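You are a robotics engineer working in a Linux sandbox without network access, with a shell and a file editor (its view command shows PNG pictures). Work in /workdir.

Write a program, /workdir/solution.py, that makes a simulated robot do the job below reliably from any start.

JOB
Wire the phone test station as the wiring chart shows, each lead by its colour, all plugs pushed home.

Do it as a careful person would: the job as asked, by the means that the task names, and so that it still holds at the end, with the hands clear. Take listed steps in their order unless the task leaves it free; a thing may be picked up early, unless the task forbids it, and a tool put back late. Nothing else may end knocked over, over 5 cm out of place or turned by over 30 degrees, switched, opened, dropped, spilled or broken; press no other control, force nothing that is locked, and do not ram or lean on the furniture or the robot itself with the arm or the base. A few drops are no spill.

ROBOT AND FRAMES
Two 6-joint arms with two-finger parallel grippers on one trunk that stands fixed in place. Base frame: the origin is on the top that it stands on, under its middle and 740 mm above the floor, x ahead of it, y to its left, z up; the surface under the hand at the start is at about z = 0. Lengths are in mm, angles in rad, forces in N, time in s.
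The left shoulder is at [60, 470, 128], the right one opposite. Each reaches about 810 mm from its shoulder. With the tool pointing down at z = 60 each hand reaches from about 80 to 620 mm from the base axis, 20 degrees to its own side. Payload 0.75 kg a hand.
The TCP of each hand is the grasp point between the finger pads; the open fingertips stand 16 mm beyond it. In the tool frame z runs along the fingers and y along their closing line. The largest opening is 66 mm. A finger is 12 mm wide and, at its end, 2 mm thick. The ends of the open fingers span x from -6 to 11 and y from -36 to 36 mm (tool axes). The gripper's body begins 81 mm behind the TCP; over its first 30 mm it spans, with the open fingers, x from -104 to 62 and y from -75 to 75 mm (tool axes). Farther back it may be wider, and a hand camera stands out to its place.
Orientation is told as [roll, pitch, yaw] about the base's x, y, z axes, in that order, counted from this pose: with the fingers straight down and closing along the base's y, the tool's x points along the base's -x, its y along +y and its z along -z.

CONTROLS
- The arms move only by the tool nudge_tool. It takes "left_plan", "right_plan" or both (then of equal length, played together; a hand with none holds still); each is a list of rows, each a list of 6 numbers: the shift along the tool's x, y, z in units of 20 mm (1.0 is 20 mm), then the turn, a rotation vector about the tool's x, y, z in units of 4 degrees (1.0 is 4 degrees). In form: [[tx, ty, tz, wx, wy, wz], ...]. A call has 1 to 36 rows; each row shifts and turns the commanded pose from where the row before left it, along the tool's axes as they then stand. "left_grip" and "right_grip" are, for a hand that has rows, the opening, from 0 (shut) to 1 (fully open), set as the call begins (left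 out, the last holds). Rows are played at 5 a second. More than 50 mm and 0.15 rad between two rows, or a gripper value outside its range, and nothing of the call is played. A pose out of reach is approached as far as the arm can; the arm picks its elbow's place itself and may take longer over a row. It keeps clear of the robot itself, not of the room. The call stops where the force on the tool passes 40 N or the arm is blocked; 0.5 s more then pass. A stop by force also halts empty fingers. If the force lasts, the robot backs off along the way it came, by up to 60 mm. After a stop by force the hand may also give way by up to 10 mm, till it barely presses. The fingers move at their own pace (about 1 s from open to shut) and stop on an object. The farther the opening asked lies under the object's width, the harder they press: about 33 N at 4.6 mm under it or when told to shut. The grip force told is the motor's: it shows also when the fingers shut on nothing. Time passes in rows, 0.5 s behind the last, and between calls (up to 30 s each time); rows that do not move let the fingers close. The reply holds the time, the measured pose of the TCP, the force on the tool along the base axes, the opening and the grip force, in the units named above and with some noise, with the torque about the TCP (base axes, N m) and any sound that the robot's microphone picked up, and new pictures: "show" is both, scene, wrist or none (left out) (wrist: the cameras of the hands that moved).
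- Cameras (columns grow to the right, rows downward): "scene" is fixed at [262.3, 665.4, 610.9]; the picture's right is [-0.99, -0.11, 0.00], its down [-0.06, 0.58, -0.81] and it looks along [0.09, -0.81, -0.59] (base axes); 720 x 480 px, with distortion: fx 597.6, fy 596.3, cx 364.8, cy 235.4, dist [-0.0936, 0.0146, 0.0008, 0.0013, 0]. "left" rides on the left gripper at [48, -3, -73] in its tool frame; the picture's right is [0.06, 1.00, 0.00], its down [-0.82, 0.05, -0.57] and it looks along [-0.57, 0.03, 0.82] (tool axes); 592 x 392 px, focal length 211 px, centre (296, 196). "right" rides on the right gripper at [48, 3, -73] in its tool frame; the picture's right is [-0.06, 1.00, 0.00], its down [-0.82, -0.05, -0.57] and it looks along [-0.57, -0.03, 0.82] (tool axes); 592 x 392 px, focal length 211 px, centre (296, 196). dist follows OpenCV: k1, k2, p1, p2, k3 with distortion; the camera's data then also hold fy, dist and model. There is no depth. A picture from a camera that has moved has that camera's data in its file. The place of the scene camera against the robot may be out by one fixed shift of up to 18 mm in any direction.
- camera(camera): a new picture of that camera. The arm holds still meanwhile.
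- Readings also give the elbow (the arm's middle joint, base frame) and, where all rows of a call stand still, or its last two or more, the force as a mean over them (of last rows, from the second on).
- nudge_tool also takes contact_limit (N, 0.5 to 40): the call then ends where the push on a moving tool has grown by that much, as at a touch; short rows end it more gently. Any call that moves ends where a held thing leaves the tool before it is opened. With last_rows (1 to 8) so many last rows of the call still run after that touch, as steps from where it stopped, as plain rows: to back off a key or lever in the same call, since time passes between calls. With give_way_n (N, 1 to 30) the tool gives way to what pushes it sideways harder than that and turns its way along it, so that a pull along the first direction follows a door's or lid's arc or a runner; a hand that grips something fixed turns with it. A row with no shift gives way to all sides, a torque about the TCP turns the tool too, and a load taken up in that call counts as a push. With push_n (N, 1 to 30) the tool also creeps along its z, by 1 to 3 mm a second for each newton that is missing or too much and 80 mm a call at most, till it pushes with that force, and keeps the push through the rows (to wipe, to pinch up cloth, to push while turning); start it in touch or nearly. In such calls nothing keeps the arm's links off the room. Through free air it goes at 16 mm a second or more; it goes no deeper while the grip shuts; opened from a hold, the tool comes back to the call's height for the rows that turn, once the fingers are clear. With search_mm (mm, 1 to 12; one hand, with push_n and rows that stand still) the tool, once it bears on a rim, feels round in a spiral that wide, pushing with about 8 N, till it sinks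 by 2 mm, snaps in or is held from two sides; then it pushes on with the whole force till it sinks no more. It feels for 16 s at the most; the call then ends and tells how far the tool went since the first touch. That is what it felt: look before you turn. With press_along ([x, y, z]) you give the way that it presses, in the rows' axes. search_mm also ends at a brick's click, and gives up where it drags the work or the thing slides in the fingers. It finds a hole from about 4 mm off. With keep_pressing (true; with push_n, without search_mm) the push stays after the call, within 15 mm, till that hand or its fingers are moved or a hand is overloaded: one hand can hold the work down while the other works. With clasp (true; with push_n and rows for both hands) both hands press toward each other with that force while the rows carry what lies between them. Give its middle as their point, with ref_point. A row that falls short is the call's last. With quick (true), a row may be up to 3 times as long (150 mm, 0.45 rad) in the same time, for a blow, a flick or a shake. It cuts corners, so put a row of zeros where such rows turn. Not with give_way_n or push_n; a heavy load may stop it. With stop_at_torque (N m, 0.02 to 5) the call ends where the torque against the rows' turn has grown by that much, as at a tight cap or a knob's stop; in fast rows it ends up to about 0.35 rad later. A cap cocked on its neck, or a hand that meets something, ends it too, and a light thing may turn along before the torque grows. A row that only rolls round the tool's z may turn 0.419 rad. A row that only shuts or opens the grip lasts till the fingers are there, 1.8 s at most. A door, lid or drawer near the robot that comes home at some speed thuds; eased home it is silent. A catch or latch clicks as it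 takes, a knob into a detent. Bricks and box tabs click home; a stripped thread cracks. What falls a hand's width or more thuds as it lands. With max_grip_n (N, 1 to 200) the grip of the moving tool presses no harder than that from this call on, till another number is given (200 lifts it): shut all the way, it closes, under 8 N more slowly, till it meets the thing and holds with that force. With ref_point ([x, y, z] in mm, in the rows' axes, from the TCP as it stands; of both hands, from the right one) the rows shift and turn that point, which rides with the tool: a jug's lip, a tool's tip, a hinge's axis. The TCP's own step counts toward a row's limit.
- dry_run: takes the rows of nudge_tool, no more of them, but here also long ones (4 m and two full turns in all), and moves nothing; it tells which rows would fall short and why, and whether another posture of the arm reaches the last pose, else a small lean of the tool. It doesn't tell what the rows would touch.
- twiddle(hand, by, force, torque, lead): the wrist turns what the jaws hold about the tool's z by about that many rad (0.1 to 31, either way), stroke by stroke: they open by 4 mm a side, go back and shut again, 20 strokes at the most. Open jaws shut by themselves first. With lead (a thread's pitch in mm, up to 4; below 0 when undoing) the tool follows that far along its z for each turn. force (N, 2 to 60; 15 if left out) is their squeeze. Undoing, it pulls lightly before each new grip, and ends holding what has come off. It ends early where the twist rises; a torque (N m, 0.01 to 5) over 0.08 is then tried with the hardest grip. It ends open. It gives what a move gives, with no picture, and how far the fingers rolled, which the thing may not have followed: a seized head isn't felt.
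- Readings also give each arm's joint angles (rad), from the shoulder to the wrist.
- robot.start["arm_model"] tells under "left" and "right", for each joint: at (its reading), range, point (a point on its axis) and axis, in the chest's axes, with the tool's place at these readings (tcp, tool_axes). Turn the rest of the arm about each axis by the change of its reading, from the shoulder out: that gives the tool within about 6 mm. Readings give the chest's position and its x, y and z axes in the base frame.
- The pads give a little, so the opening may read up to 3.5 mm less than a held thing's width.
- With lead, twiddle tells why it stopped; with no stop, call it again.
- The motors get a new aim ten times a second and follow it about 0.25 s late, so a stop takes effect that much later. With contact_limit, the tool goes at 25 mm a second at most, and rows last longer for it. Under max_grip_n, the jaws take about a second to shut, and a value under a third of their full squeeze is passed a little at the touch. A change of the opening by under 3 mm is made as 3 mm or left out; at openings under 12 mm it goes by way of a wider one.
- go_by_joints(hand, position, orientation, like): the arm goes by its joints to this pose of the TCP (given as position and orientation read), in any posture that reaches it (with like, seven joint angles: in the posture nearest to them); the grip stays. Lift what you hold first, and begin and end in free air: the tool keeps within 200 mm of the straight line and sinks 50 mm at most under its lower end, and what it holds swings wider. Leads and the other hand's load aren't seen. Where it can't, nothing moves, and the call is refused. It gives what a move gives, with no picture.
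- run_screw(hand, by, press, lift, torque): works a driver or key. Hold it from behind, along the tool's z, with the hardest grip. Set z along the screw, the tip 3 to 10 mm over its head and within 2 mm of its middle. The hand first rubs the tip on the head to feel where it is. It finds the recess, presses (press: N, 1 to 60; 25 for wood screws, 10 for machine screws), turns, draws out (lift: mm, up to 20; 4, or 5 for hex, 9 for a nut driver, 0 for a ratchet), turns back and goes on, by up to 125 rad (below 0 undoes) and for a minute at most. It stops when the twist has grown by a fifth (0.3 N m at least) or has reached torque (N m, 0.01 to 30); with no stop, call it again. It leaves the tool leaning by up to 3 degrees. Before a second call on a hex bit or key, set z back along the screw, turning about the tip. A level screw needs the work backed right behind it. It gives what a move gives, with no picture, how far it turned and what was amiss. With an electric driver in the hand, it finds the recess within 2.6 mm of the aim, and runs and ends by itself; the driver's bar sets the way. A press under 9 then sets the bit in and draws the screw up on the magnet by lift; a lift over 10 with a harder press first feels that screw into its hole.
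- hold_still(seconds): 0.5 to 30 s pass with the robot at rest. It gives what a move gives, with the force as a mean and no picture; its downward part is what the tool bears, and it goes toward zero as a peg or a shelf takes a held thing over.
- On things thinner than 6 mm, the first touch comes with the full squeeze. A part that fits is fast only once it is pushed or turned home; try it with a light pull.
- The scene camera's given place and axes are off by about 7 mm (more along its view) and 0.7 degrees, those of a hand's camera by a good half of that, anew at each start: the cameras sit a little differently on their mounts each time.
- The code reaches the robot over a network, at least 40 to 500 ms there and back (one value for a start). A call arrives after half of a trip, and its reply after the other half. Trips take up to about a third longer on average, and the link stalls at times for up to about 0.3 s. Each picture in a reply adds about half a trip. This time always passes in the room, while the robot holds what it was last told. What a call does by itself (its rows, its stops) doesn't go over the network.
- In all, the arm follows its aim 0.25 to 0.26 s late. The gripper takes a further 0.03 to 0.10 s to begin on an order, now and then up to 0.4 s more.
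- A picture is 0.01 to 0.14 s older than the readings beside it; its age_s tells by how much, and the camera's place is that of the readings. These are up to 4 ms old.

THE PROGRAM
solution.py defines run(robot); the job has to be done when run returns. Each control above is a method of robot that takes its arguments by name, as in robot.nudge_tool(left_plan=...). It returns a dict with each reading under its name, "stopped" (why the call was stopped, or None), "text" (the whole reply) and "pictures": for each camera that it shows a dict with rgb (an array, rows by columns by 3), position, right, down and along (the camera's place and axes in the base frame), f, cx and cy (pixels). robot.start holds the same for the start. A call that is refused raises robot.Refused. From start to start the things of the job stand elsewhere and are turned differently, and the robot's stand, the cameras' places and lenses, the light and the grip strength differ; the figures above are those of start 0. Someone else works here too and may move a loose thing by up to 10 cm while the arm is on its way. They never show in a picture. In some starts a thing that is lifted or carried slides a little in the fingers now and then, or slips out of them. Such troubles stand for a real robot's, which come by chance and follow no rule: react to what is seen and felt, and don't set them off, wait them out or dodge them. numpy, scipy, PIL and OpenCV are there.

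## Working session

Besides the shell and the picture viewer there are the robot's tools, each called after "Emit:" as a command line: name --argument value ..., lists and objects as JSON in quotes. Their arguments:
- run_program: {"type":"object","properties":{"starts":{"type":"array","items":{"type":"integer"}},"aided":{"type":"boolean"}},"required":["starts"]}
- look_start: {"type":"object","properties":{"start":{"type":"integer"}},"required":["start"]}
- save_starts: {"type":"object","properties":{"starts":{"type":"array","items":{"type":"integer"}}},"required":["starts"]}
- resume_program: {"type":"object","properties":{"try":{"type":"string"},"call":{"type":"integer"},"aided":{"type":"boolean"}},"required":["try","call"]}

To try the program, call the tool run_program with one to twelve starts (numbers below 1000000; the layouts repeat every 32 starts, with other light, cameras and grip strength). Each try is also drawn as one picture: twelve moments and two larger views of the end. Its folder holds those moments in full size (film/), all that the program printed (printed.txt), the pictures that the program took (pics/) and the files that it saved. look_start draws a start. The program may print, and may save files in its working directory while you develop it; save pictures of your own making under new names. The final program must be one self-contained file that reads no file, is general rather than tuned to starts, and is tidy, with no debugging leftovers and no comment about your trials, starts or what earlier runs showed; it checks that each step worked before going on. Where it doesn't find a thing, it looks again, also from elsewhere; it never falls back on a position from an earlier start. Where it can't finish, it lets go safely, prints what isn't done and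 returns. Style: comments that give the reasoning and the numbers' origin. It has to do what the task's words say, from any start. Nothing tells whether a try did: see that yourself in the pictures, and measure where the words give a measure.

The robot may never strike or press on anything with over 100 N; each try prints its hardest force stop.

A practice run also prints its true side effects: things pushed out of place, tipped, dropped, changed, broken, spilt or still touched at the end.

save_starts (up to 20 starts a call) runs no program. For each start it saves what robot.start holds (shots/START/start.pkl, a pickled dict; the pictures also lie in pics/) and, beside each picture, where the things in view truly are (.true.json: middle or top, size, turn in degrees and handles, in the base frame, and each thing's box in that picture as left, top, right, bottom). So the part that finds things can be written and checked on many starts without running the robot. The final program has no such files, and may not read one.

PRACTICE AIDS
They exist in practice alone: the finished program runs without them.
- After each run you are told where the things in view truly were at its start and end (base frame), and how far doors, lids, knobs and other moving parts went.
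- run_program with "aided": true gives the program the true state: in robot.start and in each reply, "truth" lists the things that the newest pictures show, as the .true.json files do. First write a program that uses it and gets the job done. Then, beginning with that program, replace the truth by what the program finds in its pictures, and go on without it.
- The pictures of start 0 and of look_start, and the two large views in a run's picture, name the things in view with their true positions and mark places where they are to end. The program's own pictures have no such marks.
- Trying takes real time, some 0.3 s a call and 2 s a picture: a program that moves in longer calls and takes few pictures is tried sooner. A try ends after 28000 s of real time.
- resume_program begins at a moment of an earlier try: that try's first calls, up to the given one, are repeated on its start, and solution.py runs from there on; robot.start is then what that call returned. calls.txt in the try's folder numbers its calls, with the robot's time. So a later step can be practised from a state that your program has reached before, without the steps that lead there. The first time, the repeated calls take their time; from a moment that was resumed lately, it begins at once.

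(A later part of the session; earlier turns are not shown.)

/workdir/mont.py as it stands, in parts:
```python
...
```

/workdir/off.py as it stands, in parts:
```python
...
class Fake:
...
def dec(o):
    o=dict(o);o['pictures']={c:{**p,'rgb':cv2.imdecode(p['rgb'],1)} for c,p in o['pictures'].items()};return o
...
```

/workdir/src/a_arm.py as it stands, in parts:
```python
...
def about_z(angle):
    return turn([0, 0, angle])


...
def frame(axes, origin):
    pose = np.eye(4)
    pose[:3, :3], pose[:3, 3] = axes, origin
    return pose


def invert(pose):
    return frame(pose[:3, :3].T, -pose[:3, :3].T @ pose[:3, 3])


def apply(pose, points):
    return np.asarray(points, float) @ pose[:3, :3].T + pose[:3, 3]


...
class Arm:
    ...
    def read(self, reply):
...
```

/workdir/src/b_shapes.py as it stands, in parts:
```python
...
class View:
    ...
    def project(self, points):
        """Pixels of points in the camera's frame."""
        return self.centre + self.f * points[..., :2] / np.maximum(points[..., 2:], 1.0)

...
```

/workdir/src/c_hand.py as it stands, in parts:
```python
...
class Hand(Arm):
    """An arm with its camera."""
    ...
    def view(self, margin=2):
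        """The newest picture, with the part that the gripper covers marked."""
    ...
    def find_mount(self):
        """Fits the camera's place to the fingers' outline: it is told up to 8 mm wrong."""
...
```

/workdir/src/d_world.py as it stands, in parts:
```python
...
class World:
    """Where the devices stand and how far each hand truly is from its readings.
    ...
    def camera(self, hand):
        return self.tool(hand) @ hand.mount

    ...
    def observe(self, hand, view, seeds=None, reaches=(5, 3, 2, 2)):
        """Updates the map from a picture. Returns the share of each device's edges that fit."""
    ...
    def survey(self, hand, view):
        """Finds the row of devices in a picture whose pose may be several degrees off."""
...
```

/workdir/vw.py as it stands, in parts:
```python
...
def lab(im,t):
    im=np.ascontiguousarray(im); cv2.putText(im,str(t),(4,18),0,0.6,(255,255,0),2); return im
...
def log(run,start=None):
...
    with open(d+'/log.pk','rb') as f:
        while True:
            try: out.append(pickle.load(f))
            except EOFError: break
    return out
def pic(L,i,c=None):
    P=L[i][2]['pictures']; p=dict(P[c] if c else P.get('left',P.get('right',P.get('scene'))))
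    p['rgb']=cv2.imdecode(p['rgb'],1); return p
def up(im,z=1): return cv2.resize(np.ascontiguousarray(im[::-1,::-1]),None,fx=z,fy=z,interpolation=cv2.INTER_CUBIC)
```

```bash
cd /workdir && cat src/c_hand.py src/d_world.py && cat dev.py vw.py off.py t1.py
```

```text
# ---------------------------------------------------------------- hands

# A finger's outline in the tool's frame, y counted outward from half the opening. These corners
# were triangulated from hand camera pictures at several openings, with the tip set 16 mm out.
FINGER_ROOT, TIP_FAR, TIP_NEAR, FINGER_BACK = np.array(
    [[-17.7, 4.9, -40.0], [1.2, 0.0, 14.0], [11.0, 0.6, 16.0], [17.8, 17.7, -20.0]])


class Hand(Arm):
    """An arm with its camera."""

    def __init__(self, robot, side):
        super().__init__(robot, side)
        picture = robot.start["pictures"][side]
        axes = np.transpose([picture["right"], picture["down"], picture["along"]])
        self.mount = invert(self.pose) @ frame(Rotation.from_matrix(axes).as_matrix(), picture["position"])

    def finger(self, s):
        corners = np.array([FINGER_ROOT, TIP_FAR, TIP_NEAR, FINGER_BACK])
        return (corners + [0, self.opening / 2, 0]) * [1, s, 1]

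    def view(self, margin=2):
        """The newest picture, with the part that the gripper covers marked."""
        picture = self.reply["pictures"][self.side]
        height, width = picture["rgb"].shape[:2]
        covered = np.zeros((height, width), np.uint8)
        for s in (-1, 1):
            seen = apply(invert(self.mount), self.finger(s))
            root, far, near, back = [picture["cx"], picture["cy"]] + picture["f"] * seen[:, :2] / seen[:, 2:] - 0.5
            up = (root - far) / np.linalg.norm(root - far)
            out = (back - near) / np.linalg.norm(back - near)
            # Some 35 pixels beyond the tip the finger's carriage takes over from its back.
            knee = near + out * 110
            outline = [far + up * 600, far, near, knee, knee + [s * 600, 0], knee + [s * 600, 600]]
            cv2.fillPoly(covered, [np.int32(np.round(np.array(outline) * 16))], 1, shift=4)
        covered[[0, -1]], covered[:, [0, -1]] = 1, 1
        covered = cv2.dilate(covered, np.ones((2 * margin + 1,) * 2, np.uint8))
        return View(picture, (1 - covered).astype(np.float32))

    def finger_points(self):
        """Points on the fingers' outline, the outline's run there, and a way that is outward."""
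        points, runs, outs = [], [], []
        for s in (-1, 1):
            root, far, near, back = self.finger(s)
            for a, b, count, out in ((far, root, 14, (-s, 0)), (near, far, 4, (-s, 0)),
                                     (near, (near + back) / 2, 10, (0, -1))):
                points += list(np.linspace(a, b, count + 2)[1:-1])
                runs += [(b - a) / np.linalg.norm(b - a)] * count
                outs += [out] * count
        return np.array(points), np.array(runs), np.array(outs)

    def find_mount(self):
        """Fits the camera's place to the fingers' outline: it is told up to 8 mm wrong."""
        picture = self.reply["pictures"][self.side]
        view = View(picture, np.pad(np.ones(np.subtract(picture["rgb"].shape[:2], 2), np.float32), 1))
        points, runs, outs = self.finger_points()
        seen = apply(invert(self.mount), points)
        run = view.project(seen + 0.1 * runs @ self.mount[:3, :3]) - view.project(seen)
        normals = run[:, ::-1] * [1, -1] / np.linalg.norm(run, axis=1)[:, None]
        normals *= np.sign(np.sum(normals * outs, 1))[:, None]
        steps = np.arange(-12, 12.1, 1.0)
        shifts = np.stack(np.meshgrid(steps, steps, steps), -1).reshape(-1, 1, 3)
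        pixels = view.project(seen + shifts)
        grey = np.minimum(view.rgb.mean(2), 0.7)
        contrast = view.sample(pixels + 2 * normals, grey) - view.sample(pixels - 2 * normals, grey)
        shift = shifts[contrast.sum(1).argmax(), 0]
        for reach in (4, 3, 2, 2):
            targets, found = view.find_edges(view.project(seen + shift), normals,
                                             np.tile(DARK, (len(seen), 1)), reach, 0.08)
            off, slope = view.misfit(seen + shift, targets, normals)
            weights = found * robust(off, reach / 2)
            shift = shift - np.linalg.solve(slope.T * weights @ slope + 0.01 * np.eye(3), slope.T * weights @ off)
        share = np.mean(found & (np.abs(off) < 0.8))
        if share > 0.6:
            self.mount = shifted(self.mount, -self.mount[:3, :3] @ shift)
        return share


# ---------------------------------------------------------------- the map

class World:
    """Where the devices stand and how far each hand truly is from its readings.

    One Kalman filter holds both. Its state: x, y and heading of each device, then for each arm
    six joint offsets and a rest of shift and turn that changes as the arm moves.
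    """

    OFFSETS = np.radians([1.0, 1.0, 1.0, 3.0, 3.0, 3.0])
    REST = np.r_[3.0, 3.0, 3.0, np.radians([0.7, 0.7, 0.7])]

    def __init__(self, hands):
        self.first = {name: 3 * k for k, name in enumerate(DEVICES)}
        self.first.update({hand.side: 18 + 12 * k for k, hand in enumerate(hands)})
        self.state = np.zeros(42)
        self.spread = np.diag(np.r_[[40.0, 40.0, 0.2] * 6, np.tile(np.r_[self.OFFSETS, self.REST], 2)] ** 2)
        self.placed = set()
        self.last = {hand.side: hand.pose for hand in hands}

    def device(self, name):
        x, y, heading = self.state[self.first[name]:][:3]
        return frame(about_z(heading), (x, y, 0))

    def tool(self, hand, q=None):
        """The tool's true pose at these readings of the joints."""
        errors = self.state[self.first[hand.side]:][:12]
        return moved(hand.forward((hand.q if q is None else q) + errors[:6])[0], errors[6:])

    def camera(self, hand):
        return self.tool(hand) @ hand.mount

    def reading(self, hand, pose, q=None):
        """The joint readings at which the tool truly has this pose, or None."""
        errors = self.state[self.first[hand.side]:][:12]
        q = hand.inverse(moved(pose, -errors[6:]), (hand.q if q is None else q) + errors[:6])
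        return None if q is None else q - errors[:6]

    def catch_up(self, hand):
        """The farther the arm has gone, the less is known about the rest of its error."""
        step = gap(self.last[hand.side], hand.pose)
        self.last[hand.side] = hand.pose
        doubt = 1 - np.exp(-(np.linalg.norm(step[:3]) + 200 * np.linalg.norm(step[3:]) + 3) / 400)
        rest = self.first[hand.side] + 6 + np.arange(6)
        keep = np.ones(42)
        keep[rest] = np.sqrt(1 - doubt)
        self.state *= keep
        self.spread *= np.outer(keep, keep)
        self.spread[rest, rest] += doubt * self.REST ** 2

    def visible(self, view, camera, name, poses):
        device, pose = DEVICES[name], poses[name]
        rows, points, pixels, normals = view.outline(device.edges, invert(camera) @ pose)
        clear = view.sees(pixels)
        for other in poses:
            if other != name and clear.any():
                into = invert(poses[other])
                clear &= ~hidden(apply(into @ pose, points), apply(into, camera[:3, 3]),
                                 DEVICES[other].low - 1, DEVICES[other].high + 1)
        return rows[clear], points[clear], pixels[clear], normals[clear]

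    def match(self, view, camera, poses, reach):
        matches = {}
        for name in poses:
            rows, points, pixels, normals = self.visible(view, camera, name, poses)
            if len(rows):
                targets, found = view.find_edges(pixels, normals, DEVICES[name].edges[rows, 10:13], reach)
                matches[name] = points[found], targets[found], normals[found], rows[found], len(rows)
        return matches

    def rough_places(self, hand, view):
        """Slides each device's outline over the bench and takes the best-fitting row of them."""
        into = invert(self.camera(hand))
        xs, ys = np.arange(240, 580, 4.0), np.arange(-560, 560, 4.0)
        soft = cv2.GaussianBlur(view.rgb, (0, 0), 1.2)
        scores = {}
        for name, device in DEVICES.items():
            score = np.zeros((len(xs), len(ys)), np.float32)
            # The outline changes with the view, so it is drawn anew for each tile of places.
            for i in range(0, len(xs), 17):
                for j in range(0, len(ys), 14):
                    grid = np.stack(np.meshgrid(xs[i:i + 17], ys[j:j + 14], [0.0], indexing="ij"), -1)[:, :, 0]
                    if abs(grid[..., 1].mean() - device.place) > 260:
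                        continue
                    rows, points, _, normals = view.outline(device.edges[::2], into @ frame(np.eye(3), grid.mean((0, 1))))
                    pixels = view.project(apply(into, grid[:, :, None] + points))
                    step = view.sample(pixels - 2 * normals, soft) - view.sample(pixels + 2 * normals, soft)
                    step = np.sum(step * device.edges[::2][rows, 10:13], -1)
                    score[i:i + 17, j:j + 14] = np.sum(np.clip(step / 0.2, -1, 1) * view.sees(pixels), -1) / max(len(rows), 1)
            scores[name] = score
        names = list(DEVICES)
        window = np.ones((13, 13), np.uint8)      # a device is within 24 mm of where its neighbour says
        gaps = [int(round((DEVICES[a].place - DEVICES[b].place) / 4)) for a, b in zip(names, names[1:])]
        totals = [scores[names[0]]]
        for name, cells in zip(names[1:], gaps):
            totals.append(scores[name] + np.roll(cv2.dilate(totals[-1], window), -cells, 1))
        allowed, places = np.ones_like(totals[0]), {}
        for name, total, cells in zip(names[::-1], totals[::-1], gaps[::-1] + [0]):
            i, j = np.unravel_index(np.where(allowed > 0, total, -9).argmax(), total.shape)
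            places[name] = xs[i], ys[j], scores[name][i, j]
            allowed = np.zeros_like(total)
            allowed[i, j] = 1
            allowed = np.roll(cv2.dilate(allowed, window), cells, 1)
        return places

    def equations(self, hand, view, name, points, targets, normals):
        """The misfit of a device's edge points and its slope against the state."""
        tool, pose = self.tool(hand), self.device(name)
        camera = tool @ hand.mount
        spots = apply(pose, points)
        off, slope = view.misfit(apply(invert(camera), spots), targets, normals)
        slope = slope @ camera[:3, :3].T
        full, d, h = np.zeros((len(off), 42)), self.first[name], self.first[hand.side]
        full[:, d:d + 2], full[:, d + 2] = slope[:, :2], np.cross(spots - pose[:3, 3], slope)[:, 2]
        full[:, h + 6:h + 12] = -np.c_[slope, np.cross(spots - tool[:3, 3], slope)]
        full[:, h:h + 6] = full[:, h + 6:h + 12] @ hand.forward(hand.q + self.state[h:h + 6])[1]
        return off, full

    def observe(self, hand, view, seeds=None, reaches=(5, 3, 2, 2)):
        """Updates the map from a picture. Returns the share of each device's edges that fit."""
        self.catch_up(hand)
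        before, known = self.state.copy(), np.linalg.inv(self.spread)
        names = list(seeds or self.placed)
        for turn_number, reach in enumerate(reaches):
            poses = seeds if seeds and turn_number == 0 else {name: self.device(name) for name in names}
            matches = self.match(view, self.camera(hand), poses, reach)
            for scale in ((1e3, 1e3, 1e3, reach) if poses is seeds else (reach, reach / 2)):
                information, pull, shares = known.copy(), known @ (before - self.state), {}
                for name, (points, targets, normals, _, count) in matches.items():
                    off, slope = self.equations(hand, view, name, points, targets, normals)
                    # Neighbouring points share their errors, so each counts as good to a pixel only.
                    weights = robust(off, scale) / 1.0 ** 2
                    information += slope.T * weights @ slope
                    pull -= slope.T * weights @ off
                    shares[name] = np.sum(np.abs(off) < 1.0), count
                self.state = self.state + np.linalg.solve(information, pull)
        self.spread = np.linalg.inv(information)
        self.matches = matches
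        return shares

    def survey(self, hand, view):
        """Finds the row of devices in a picture whose pose may be several degrees off."""
        places = self.rough_places(hand, view)
        seeds = {name: frame(np.eye(3), (x, y, 0)) for name, (x, y, score) in places.items() if score > 0.2}
        for name in set(seeds) - self.placed:
            self.state[self.first[name]:][:2] = places[name][:2]
        self.placed |= set(seeds)
        self.places = places
        return self.observe(hand, view, seeds, (6, 6, 5, 4, 3, 3, 2, 2))


# ---- development only
import pickle as _pk, time as _tm
np.set_printoptions(suppress=True, precision=2, linewidth=220)
class _Rec:
    def __init__(s, r):
        s._r = r; s.start = r.start; s.Refused = r.Refused; s._f = open('log.pk', 'wb'); s.n = 0
        s._put('start', {}, r.start)
    def _put(s, n, k, o):
        o = dict(o)
        o['pictures'] = {c: {**p, 'rgb': cv2.imencode('.png', p['rgb'])[1]} for c, p in (o.get('pictures') or {}).items()}
        _pk.dump((n, k, o), s._f); s._f.flush()
    def __getattr__(s, n):
        def f(**k):
            o = getattr(s._r, n)(**k); s.n += 1; s._put(n, k, o); return o
        return f
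_run = run
def run(robot):
    _run(_Rec(robot))
import cv2,numpy as np,pickle,sys
from mont import montage,load
def pics(run):
    L=pickle.load(open(f'runs/{run}/log.pkl','rb'))
    return L
def crop(im,cx,cy,w,h,z):
    im=cv2.getRectSubPix(im,(w,h),(cx,cy))
    return cv2.resize(im,None,fx=z,fy=z,interpolation=cv2.INTER_CUBIC)
def lab(im,t):
    im=np.ascontiguousarray(im); cv2.putText(im,str(t),(4,18),0,0.6,(255,255,0),2); return im
def camR(p): return np.stack([p['right'],p['down'],p['along']],1)
def proj(p,X):
    Y=(np.asarray(X,float)-p['position'])@camR(p)
    return np.stack([p['cx']+p['f']*Y[...,0]/Y[...,2],p['cy']+p['f']*Y[...,1]/Y[...,2]],-1)
def back(p,u,v,z):
    d=camR(p)@np.array([(u-p['cx'])/p['f'],(v-p['cy'])/p['f'],1])
    return p['position']+d*(z-p['position'][2])/d[2]
import glob,os
def log(run,start=None):
    d=glob.glob(f"/workdir/runs/{int(run):03d}_"+("*" if start is None else f"start{start}"))[0]; out=[]
    with open(d+'/log.pk','rb') as f:
        while True:
            try: out.append(pickle.load(f))
            except EOFError: break
    return out
def pic(L,i,c=None):
    P=L[i][2]['pictures']; p=dict(P[c] if c else P.get('left',P.get('right',P.get('scene'))))
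    p['rgb']=cv2.imdecode(p['rgb'],1); return p
def up(im,z=1): return cv2.resize(np.ascontiguousarray(im[::-1,::-1]),None,fx=z,fy=z,interpolation=cv2.INTER_CUBIC)
import glob
exec(''.join(open(f).read() for f in sorted(glob.glob('/workdir/src/[a-y]_*.py'))))
from vw import log,pic,up,lab,crop,montage,load
import time
np.set_printoptions(suppress=True,precision=2,linewidth=220)
class Fake:
    def __init__(s,o): s.start=o
def dec(o):
    o=dict(o);o['pictures']={c:{**p,'rgb':cv2.imdecode(p['rgb'],1)} for c,p in o['pictures'].items()};return o
def draw(W,hand,view,z=2,im=None):
    im=cv2.resize(np.uint8(np.clip(view.rgb,0,1.4)**.7*200*(0.6+0.4*view.free[...,None])),None,fx=z,fy=z,interpolation=cv2.INTER_CUBIC)
    poses={n:W.device(n) for n in W.placed}
    for n in poses:
        for u in W.visible(view,W.camera(hand),n,poses)[2]: dot(im,u,z)
    return im
def dot(im,u,z,c=(255,0,255),r=1.0): cv2.circle(im,tuple(int(v) for v in np.round(((u+.5)*z-.5)*16)),int(16*r),c,-1,cv2.LINE_AA,4)
from off import *
for s in range(0,36,3):
    d=load(s);o=str(s)
    for h in ['left','right']:
        H=Hand(Fake(d),h);m=H.mount[:3,3].copy();sh=H.find_mount();o+=f' {h} {sh:.2f} {H.mount[:3,3]-m}'
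    print(o)
ims=[]
for st in [2,12]:
    L=log(6,st);r=Fake(dec(L[0][2]));Hs=[Hand(r,h) for h in ['left','right']];W=World(Hs)
    for H,i,m in zip(Hs,[1,17],[3,19]):
        H.read(dec(L[m][2]));print(H.find_mount())
        H.read(dec(L[i][2]));v=H.view();t=time.time();sh=W.survey(H,v);print(time.time()-t,{k:np.round(v,2).tolist() for k,v in W.places.items()},[(int(a),b) for a,b in sh.values()])
        print(W.state[:18].reshape(6,3).T,np.degrees(W.state[18:24]),np.degrees(W.state[30:36]))
        ims.append(up(draw(W,H,v,2.6)[:520]))
montage(ims,1,'view/a.png')
```

```bash
cd /workdir && ls runs runs/*/ | head -80; cat mont.py; cat x3.py; ls view; cat shots/2/*.true.json | head -c 2500; ls shots/2 shots/2/*
```

```text
runs:
002_start1
004_start0
005_start0
006_start12
006_start2
007_start12
007_start2
008_start12

runs/002_start1/:
pics

runs/004_start0/:
calls.txt
film
film.png
log.pkl
pics
printed.txt
solution.py

runs/005_start0/:
calls.txt
film
film.png
log.pkl
pics
printed.txt
solution.py

runs/006_start12/:
calls.txt
film
film.png
log.pk
pics
printed.txt
solution.py

runs/006_start2/:
calls.txt
film
film.png
log.pk
pics
printed.txt
solution.py

runs/007_start12/:
calls.txt
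film
film.png
log.pk
pics
printed.txt
solution.py

runs/007_start2/:
calls.txt
film
film.png
log.pk
pics
printed.txt
solution.py

runs/008_start12/:
calls.txt
film
film.png
log.pk
pics
printed.txt
solution.py
import cv2,numpy as np,pickle,sys
def load(s): return pickle.load(open(f'shots/{s}/start.pkl','rb'))
def montage(ims,cols,path):
    h=max(i.shape[0] for i in ims);w=max(i.shape[1] for i in ims)
    rows=(len(ims)+cols-1)//cols
    M=np.zeros((rows*h,cols*w,3),np.uint8)
    for k,i in enumerate(ims):
        M[k//cols*h:k//cols*h+i.shape[0],k%cols*w:k%cols*w+i.shape[1]]=i
    cv2.imwrite(path,M[...,::-1])
if __name__=='__main__':
  for g in range(6):
    ims=[]
    for s in range(g*6,g*6+6):
        im=load(s)['pictures']['scene']['rgb'].copy()
        cv2.putText(im,str(s),(680,30),0,0.8,(255,255,0),2)
        ims.append(im)
    montage(ims,2,f'view/scenes{g}.png')


def run(robot):
    for side,s in [('left',1),('right',-1)]:
        a=Arm(robot,side)
        a.move(frame(tool_axes(0,np.radians(-25)),(150,200*s,130)),show='wrist')
        for w in [50,35,20,12,0,66]:
            a.play([a.aim]*5,grip=w,show='wrist')
a.png
scenes0.png
scenes1.png
scenes2.png
scenes3.png
scenes4.png
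scenes5.png
shots/2/start.pkl

shots/2:
pics
start.pkl

shots/2/pics:
000_left.json
000_left.png
000_left.true.json
000_right.json
000_right.png
000_right.true.json
000_scene.json
000_scene.png
000_scene.true.jsoncat: 'shots/2/*.true.json': No such file or directory
```

View /workdir/view/a.png

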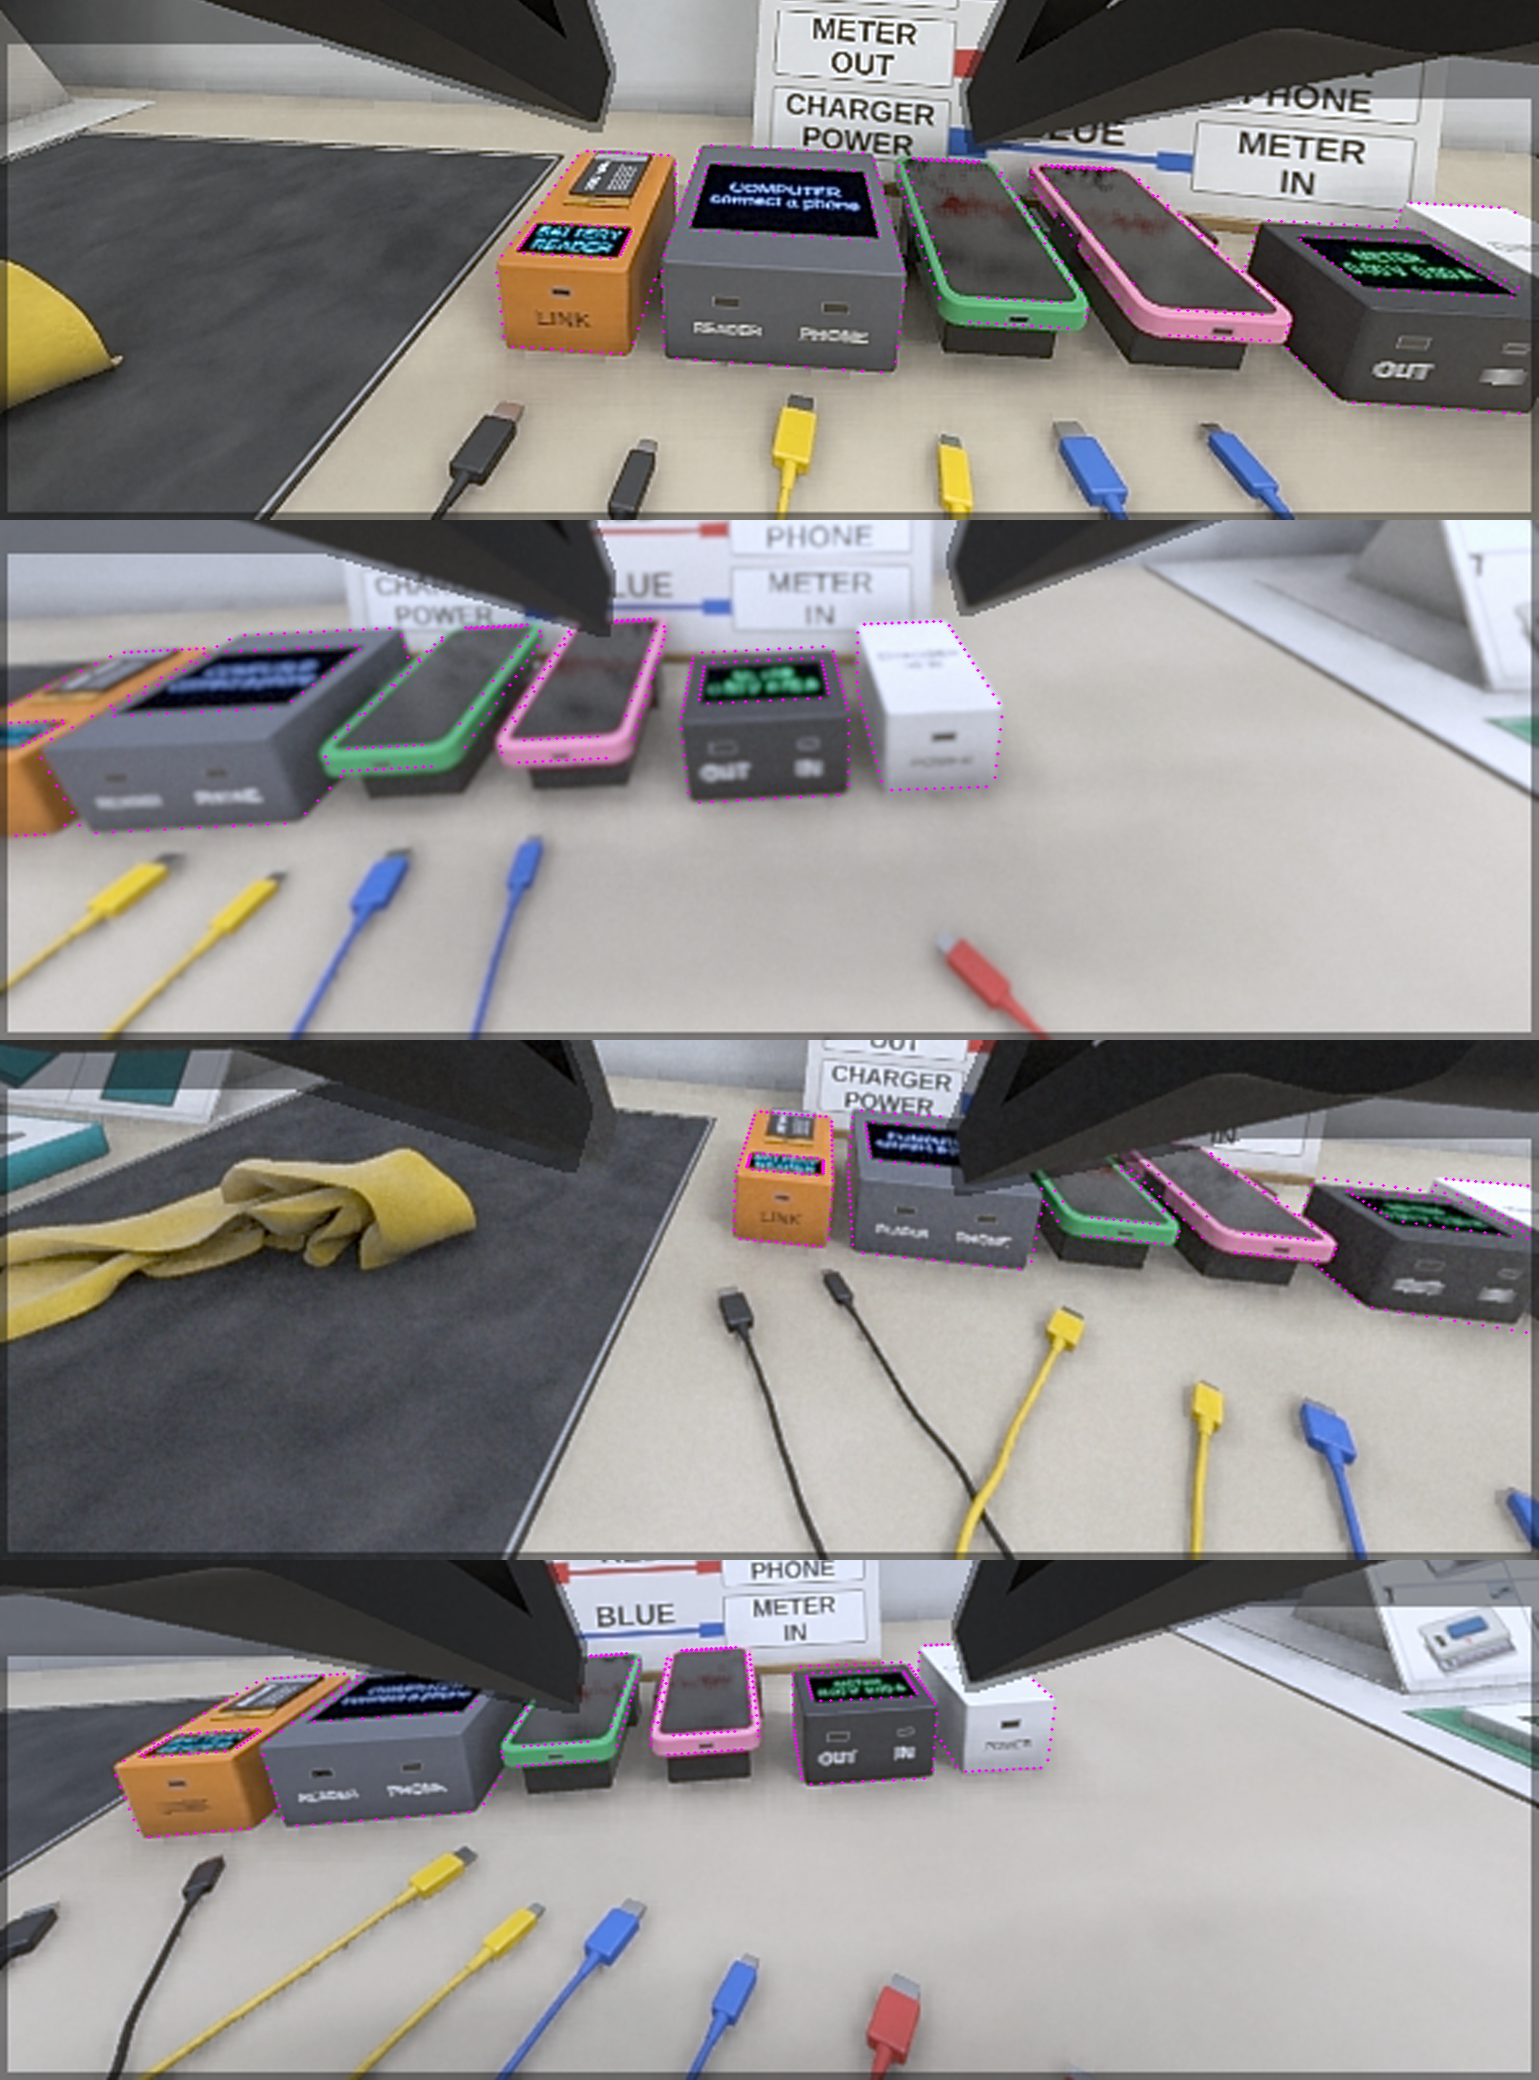

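```bash
cd /workdir && cat shots/2/pics/000_left.true.json | head -c 1800; echo; cat x1.py x2.py; ls runs/004_start0/pics runs/005_start0/pics; cat runs/005_start0/calls.txt | cut -c1-150 | head -30
```

```text
{"time_s": 0.0, "things": [{"name": "yellow test lead", "centre": [181.0, 147.0, 2.0], "corners": [[109.0, 131.0, 2.0], [269.0, 96.0, 4.0], [281.0, 165.0, 5.0], [110.0, 182.0, 2.0]], "top_z": 5.0, "box": [147, 0, 219, 44]}, {"name": "wide yellow plug", "centre": [302.0, 162.0, 5.0], "size": [17.0, 9.0, 43.0], "yaw": -100.0, "tilt": 90, "foot_top_z": [0.0, 9.0], "box": [207, 43, 223, 85]}, {"name": "narrow yellow plug", "centre": [288.0, 93.0, 4.0], "size": [12.0, 8.0, 40.0], "yaw": -100.0, "tilt": 90, "foot_top_z": [0.0, 8.0], "box": [146, 26, 162, 68]}, {"name": "black test lead", "centre": [168.0, 281.0, 2.0], "corners": [[95.0, 266.0, 2.0], [258.0, 233.0, 4.0], [268.0, 302.0, 5.0], [98.0, 312.0, 2.0]], "top_z": 5.0, "box": [272, 0, 344, 38]}, {"name": "wide black plug", "centre": [288.0, 299.0, 5.0], "size": [17.0, 9.0, 43.0], "yaw": -98.0, "tilt": 90, "foot_top_z": [0.0, 9.0], "box": [319, 37, 337, 80]}, {"name": "narrow black plug", "centre": [277.0, 230.0, 4.0], "size": [12.0, 8.0, 40.0], "yaw": -98.0, "tilt": 90, "foot_top_z": [0.0, 8.0], "box": [264, 22, 277, 65]}, {"name": "red test lead", "centre": [129.0, -288.0, 2.0], "corners": [[55.0, -308.0, 2.0], [90.0, -349.0, 2.0], [227.0, -261.0, 4.0], [187.0, -204.0, 5.0]], "top_z": 5.0}, {"name": "wide red plug", "centre": [203.0, -192.0, 5.0], "size": [17.0, 9.0, 43.0], "yaw": -55.0, "tilt": 90, "foot_top_z": [0.0, 9.0]}, {"name": "narrow red plug", "centre": [243.0, -250.0, 4.0], "size": [12.0, 8.0, 40.0], "yaw": -55.0, "tilt": 90, "foot_top_z": [0.0, 8.0]}, {"name": "blue test lead", "centre": [185.0, -17.0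, 2.0], "corners": [[117.0, 2.0, 2.0], [116.0, -50.0, 2.0], [284.0, -41.0, 4.0], [277.0, 29.0, 5.0]], "top_z": 5.0, "box": [10, 0, 94, 34]}, {"name": "wide blue plug", "centre": [297.0, 31.0, 5.0], "size": [17.


def run(robot):
    rng=np.random.default_rng(1)
    for side,s in [('left',1),('right',-1)]:
        a=Arm(robot,side)
        for p,hd,ln in [((190,170,230),0,40),((300,170,200),0,15),((200,170,200),0,0),((260,110,130),0,30),((250,260,130),-20,30),((280,30,110),20,15),((230,100,90),-30,25),((270,200,80),30,0),((260,150,85),0,20)]:
            g=frame(tool_axes(np.radians(hd*s),np.radians(ln)),(p[0],p[1]*s,p[2]))
            a.move(g,show='wrist'); e=gap(a.pose,g); print(robot.n,side,e[:3],np.degrees(e[3:]),a.force,a.reply['stopped'])
        for k in range(6):
            if k%2==0: g=shifted(g,rng.uniform(-4,4,3))
            a.move(g); e=gap(a.pose,g); print(robot.n,side,e[:3],np.degrees(e[3:]),a.force)
        print(a.lag*1000)
        a.move(frame(tool_axes(0,0),(200,330*s,200)))


def run(robot):
    far = robot.start['truth'] and [t for t in robot.start['truth'] if t['name']=='wiring chart'][0]['centre'][0]>600
    if far: jobs=[('right',-1,[(468,-361),(465,-254),(474,-131),(464,-23)])]
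    else: jobs=[('left',1,[(344,280),(344,164),(353,41),(355,-65)])]
    for side,s,devs in jobs:
        o=Arm(robot,'left' if side=='right' else 'right'); o.move(frame(tool_axes(0,0),(200,-330*s,200)))
        a=Arm(robot,side); a.read(o.reply)
        for x,y in devs:
            if abs(y-470*s)>500:
                V=[(-110,0,110,0,40),(-60,0,50,0,45),(-60,30*s,60,-25*s,40),(-90,60*s,130,-30*s,25)]
            else: V=[(-110,0,110,0,30),(-60,0,70,0,20),(-35,0,45,0,35),(-50,30,60,-25,30),(-50,-30,60,25,30),(-20,0,130,0,15),(-60,0,130,0,30)]
            for dx,dy,z,hd,ln in V:
                g=frame(tool_axes(np.radians(hd),np.radians(ln)),(x+dx,y+dy,z))
                q=a.inverse(g,a.q)
                if q is None or q[2]<0.2: print('skip',x,y,dx); continue
                a.move(g,show='wrist')
                if a.reply['stopped']: print(robot.n,a.reply['stopped'])
runs/004_start0/pics:
000_left.json
000_left.png
000_right.json
000_right.png
000_scene.json
000_scene.png
002_left.json
002_left.png
003_left.json
003_left.png
005_left.json
005_left.png
005_scene.json
005_scene.png
006_left.json
006_left.png
007_left.json
007_left.png
008_left.json
008_left.png
009_left.json
009_left.png
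011_left.json
011_left.png
012_left.json
012_left.png
015_right.json
015_right.png
016_right.json
016_right.png
017_right.json
017_right.png
019_right.json
019_right.png
019_scene.json
019_scene.png

runs/005_start0/pics:
000_left.json
000_left.png
000_right.json
000_right.png
000_scene.json
000_scene.png
002_left.json
002_left.png
046_left.json
046_left.png
047_left.json
047_left.png
049_left.json
049_left.png
049_scene.json
049_scene.png
050_left.json
050_left.png
050_scene.json
050_scene.png
051_left.json
051_left.png
051_scene.json
051_scene.png
052_left.json
052_left.png
053_left.json
053_left.png
053_scene.json
053_scene.png
1 2.3 s nudge_tool
2 4.6 s nudge_tool
3 5.7 s nudge_tool
4 6.6 s nudge_tool
5 7.6 s nudge_tool
6 8.6 s nudge_tool
7 9.6 s nudge_tool
8 10.5 s nudge_tool
9 11.4 s nudge_tool
10 12.4 s nudge_tool
11 13.3 s nudge_tool
12 14.3 s nudge_tool
13 15.2 s nudge_tool
14 16.2 s nudge_tool
15 17.1 s nudge_tool
16 18.1 s nudge_tool
17 19.1 s nudge_tool
18 20.0 s nudge_tool
19 21.0 s nudge_tool
20 21.9 s nudge_tool
21 22.9 s nudge_tool
22 23.8 s nudge_tool
23 24.8 s nudge_tool
24 25.7 s nudge_tool
25 26.7 s nudge_tool
26 27.6 s nudge_tool
27 28.6 s nudge_tool
28 29.6 s nudge_tool
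29 30.5 s nudge_tool
30 31.4 s nudge_tool
```

```bash
cd /workdir && cat > t2.py <<'E'
from off import *
ims=[]
for st in [2,12]:
    L=log(6,st)
    for i in [3,4,7,9] if st==2 else [19,20,23,25]:
        ims.append(lab(up(pic(L,i)['rgb'],1.3),f'{st}/{i}'))
montage(ims,2,'view/a.png')
E
python3 t2.py
```

```text
(no output)
```

View /workdir/view/a.png

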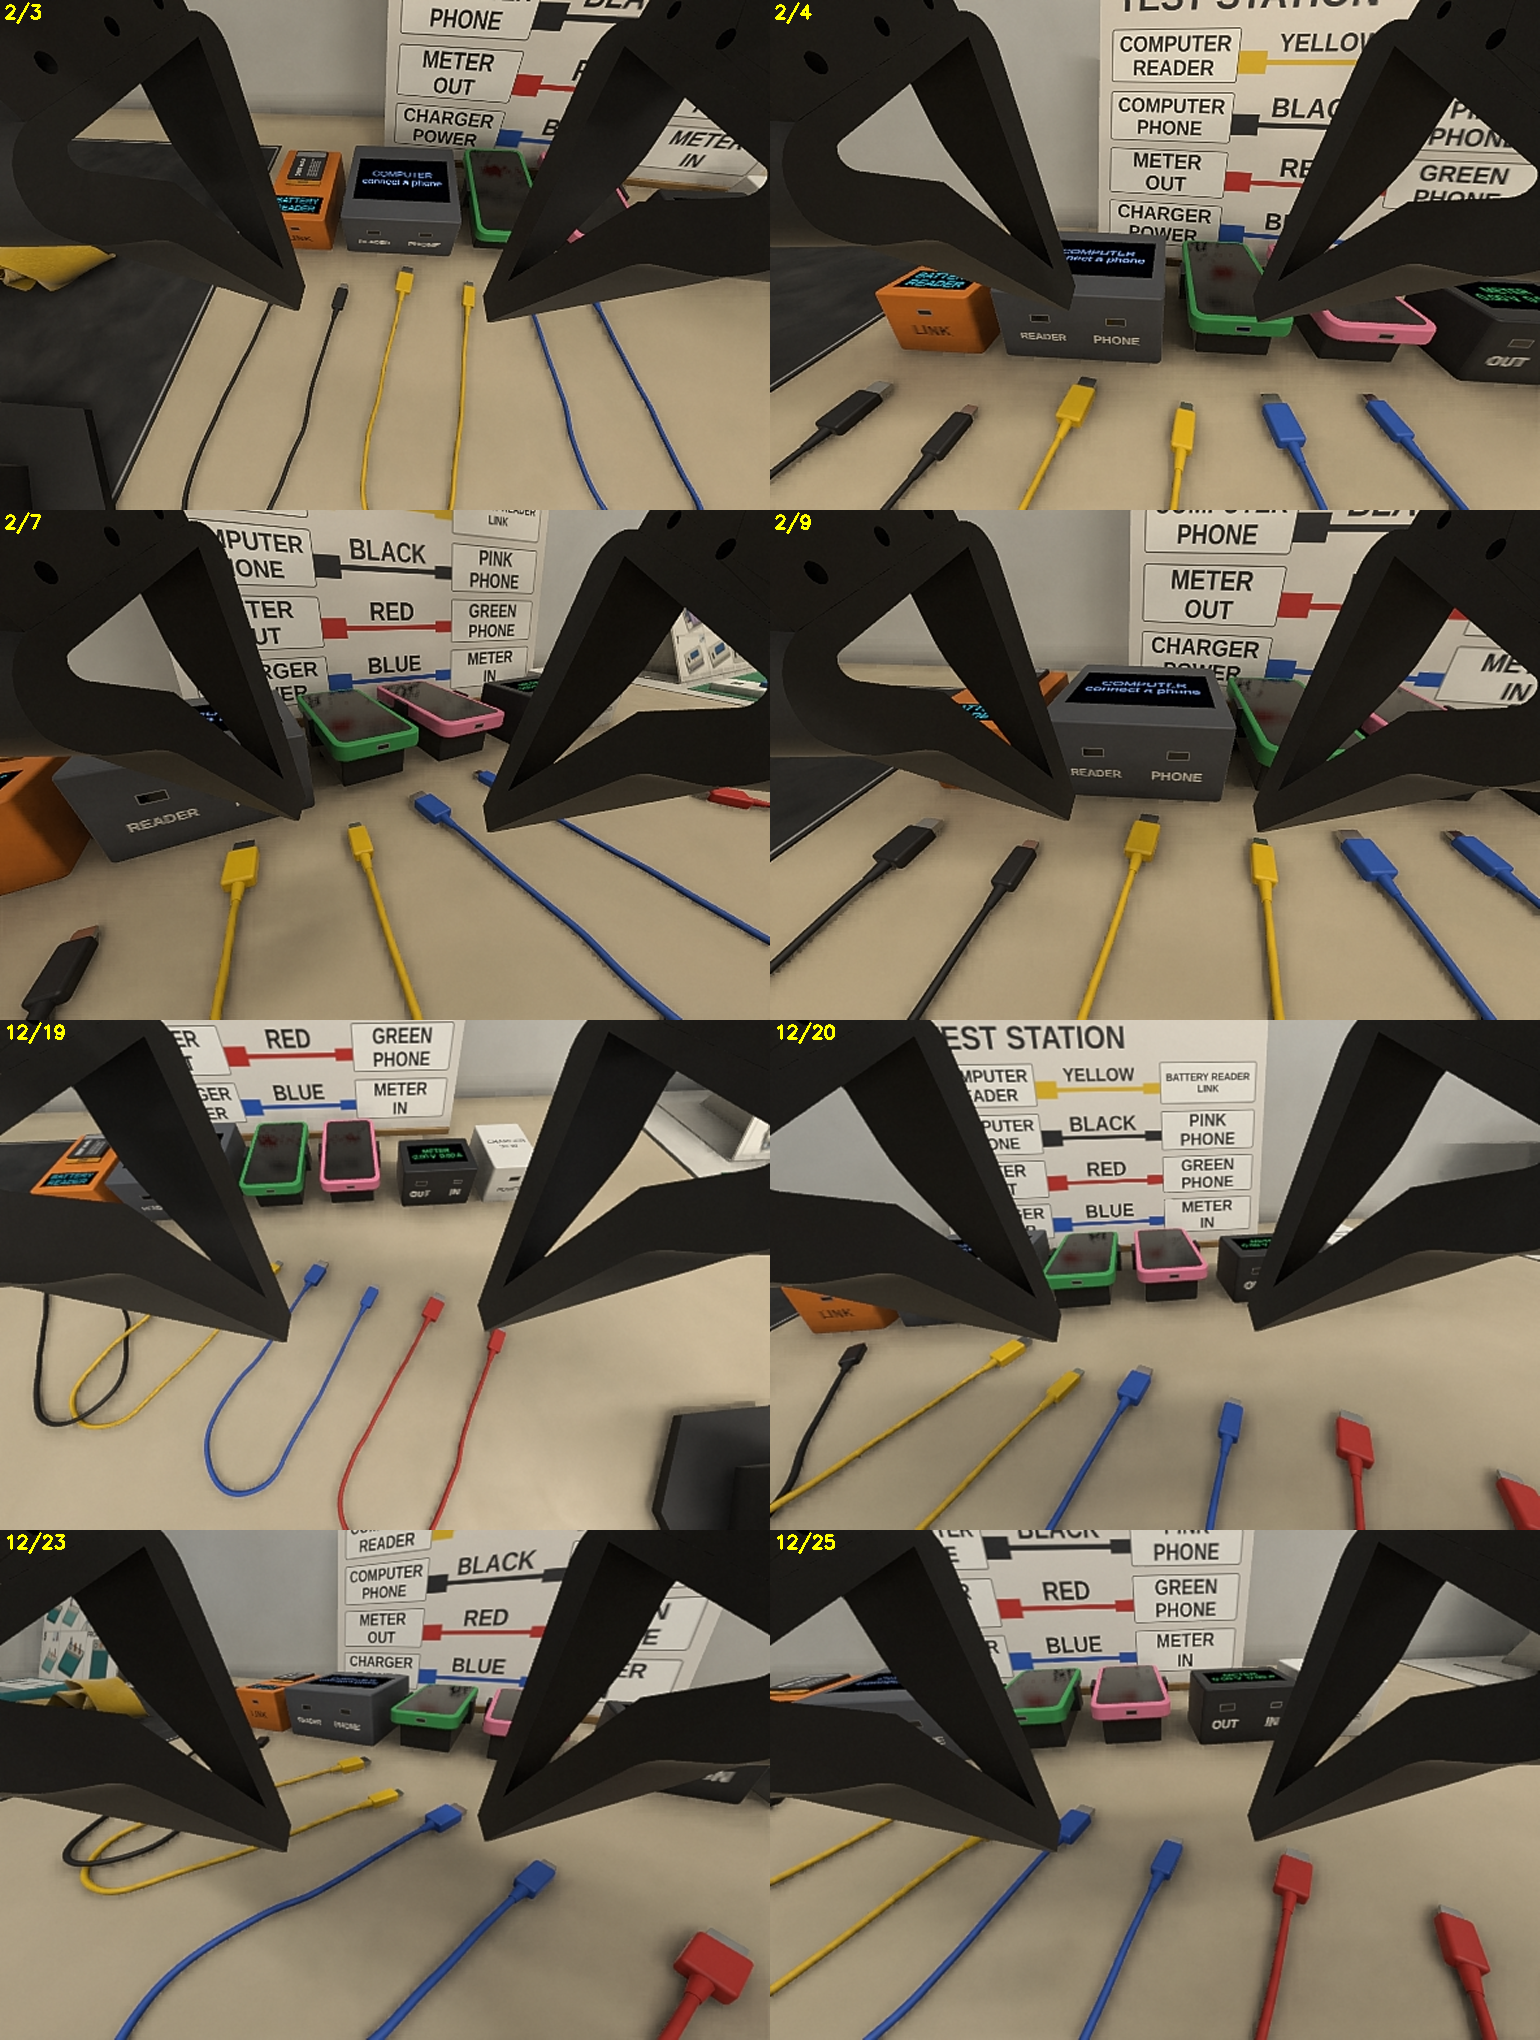

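```bash
cd /workdir && cat > t2.py <<'E'
from off import *
ims=[]
L=log(6,2);r=Fake(dec(L[0][2]));Hs=[Hand(r,h) for h in ['left','right']];W=World(Hs)
H=Hs[0];H.read(dec(L[3][2]));print(H.find_mount())
tr={t['name']:t for t in L[0][2]['truth']}
for n,t in tr.items():
    if 'plug' in n: print(n,t['centre'],t['yaw']+90)
for i in range(1,10):
    H.read(dec(L[i][2]));v=H.view()
    sh=W.survey(H,v) if i==1 else W.observe(H,v)
    print(i,[(int(a),b) for a,b in sh.values()],np.degrees(W.state[18:24]),W.state[24:27],np.degrees(W.state[27:30]))
    if i in (4,7,8,9):
        for n in ['wide yellow plug','narrow yellow plug']:
            t=tr[n];P=frame(about_z(np.radians(t['yaw']+90)),t['centre'][:2]+[9 if 'wide' in n else 8])
            a,b=np.meshgrid(np.arange(30,-45,-0.125),np.arange(24,-24,-0.125),indexing='ij')
            px=v.project(apply(invert(W.camera(H))@P,np.stack([a,b,0*a],-1)))
            im=cv2.remap(pic(L,i)['rgb'],np.float32(px),None,cv2.INTER_CUBIC)
            for k in range(0,600,40): im[k,:15]=255
            for k in range(192%40,384,40): im[:15,k]=255
            im[240,:40]=(255,0,0);im[:40,192]=(255,0,0)
            ims.append(lab(im,i))
montage(ims,4,'view/a.png')
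E
python3 t2.py
```

```text
0.8214285714285714
wide yellow plug [302.0, 162.0, 5.0] -10.0
narrow yellow plug [288.0, 93.0, 4.0] -10.0
wide black plug [288.0, 299.0, 5.0] -8.0
narrow black plug [277.0, 230.0, 4.0] -8.0
wide red plug [203.0, -192.0, 5.0] 35.0
narrow red plug [243.0, -250.0, 4.0] 35.0
wide blue plug [297.0, 31.0, 5.0] 6.0
narrow blue plug [303.0, -39.0, 4.0] 6.0
1 [(13, 15), (72, 79), (51, 88), (59, 88), (67, 96), (79, 89)] [-0.13 -0.13 -0.21  0.75  0.17 -0.18] [ 0.22 -0.13  0.4 ] [0.04 0.12 0.02]
2 [(23, 27), (63, 96), (73, 73), (27, 59), (23, 48)] [-0.06  0.24 -0.08  0.36  0.08  0.56] [ 0.19 -0.09  0.54] [0.1  0.41 0.14]
3 [(71, 96), (53, 59), (38, 58)] [-0.08  0.23 -0.1   0.36  0.07  0.34] [-0.06 -0.51 -0.32] [0.04 0.46 0.01]
4 [(19, 19), (47, 70), (37, 43), (47, 73), (14, 30)] [-0.11  0.11  0.03  0.25  0.04  0.22] [ 0.11 -0.25  0.38] [ 0.14  0.33 -0.05]
5 [(70, 82), (59, 64), (11, 23)] [-0.11 -0.07  0.25  0.19 -0.04  0.11] [-0.18 -0.39 -0.81] [ 0.07  0.04 -0.11]
6 [(16, 17), (37, 48), (1, 1), (71, 88), (16, 26)] [-0.21 -0.11  0.25  0.34 -0.03 -0.01] [ 0.87 -0.5   0.09] [0.15 0.88 0.05]
7 [(34, 36), (20, 34), (8, 11), (3, 3), (56, 88), (49, 88)] [-0.19 -0.08  0.18  0.32 -0.03 -0.05] [ 0.19 -0.99  1.63] [ 0.29  0.83 -0.02]
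8 [(35, 51), (75, 83), (0, 4)] [-0.2  -0.07  0.23  0.3  -0.2  -0.15] [-0.41  0.99 -1.18] [-0.36  0.35  0.09]
9 [(63, 86), (5, 5), (21, 44)] [-0.23 -0.09  0.21  0.27 -0.23 -0.29] [-0.48 -0.23  0.67] [ 0.08  0.68 -0.01]
```

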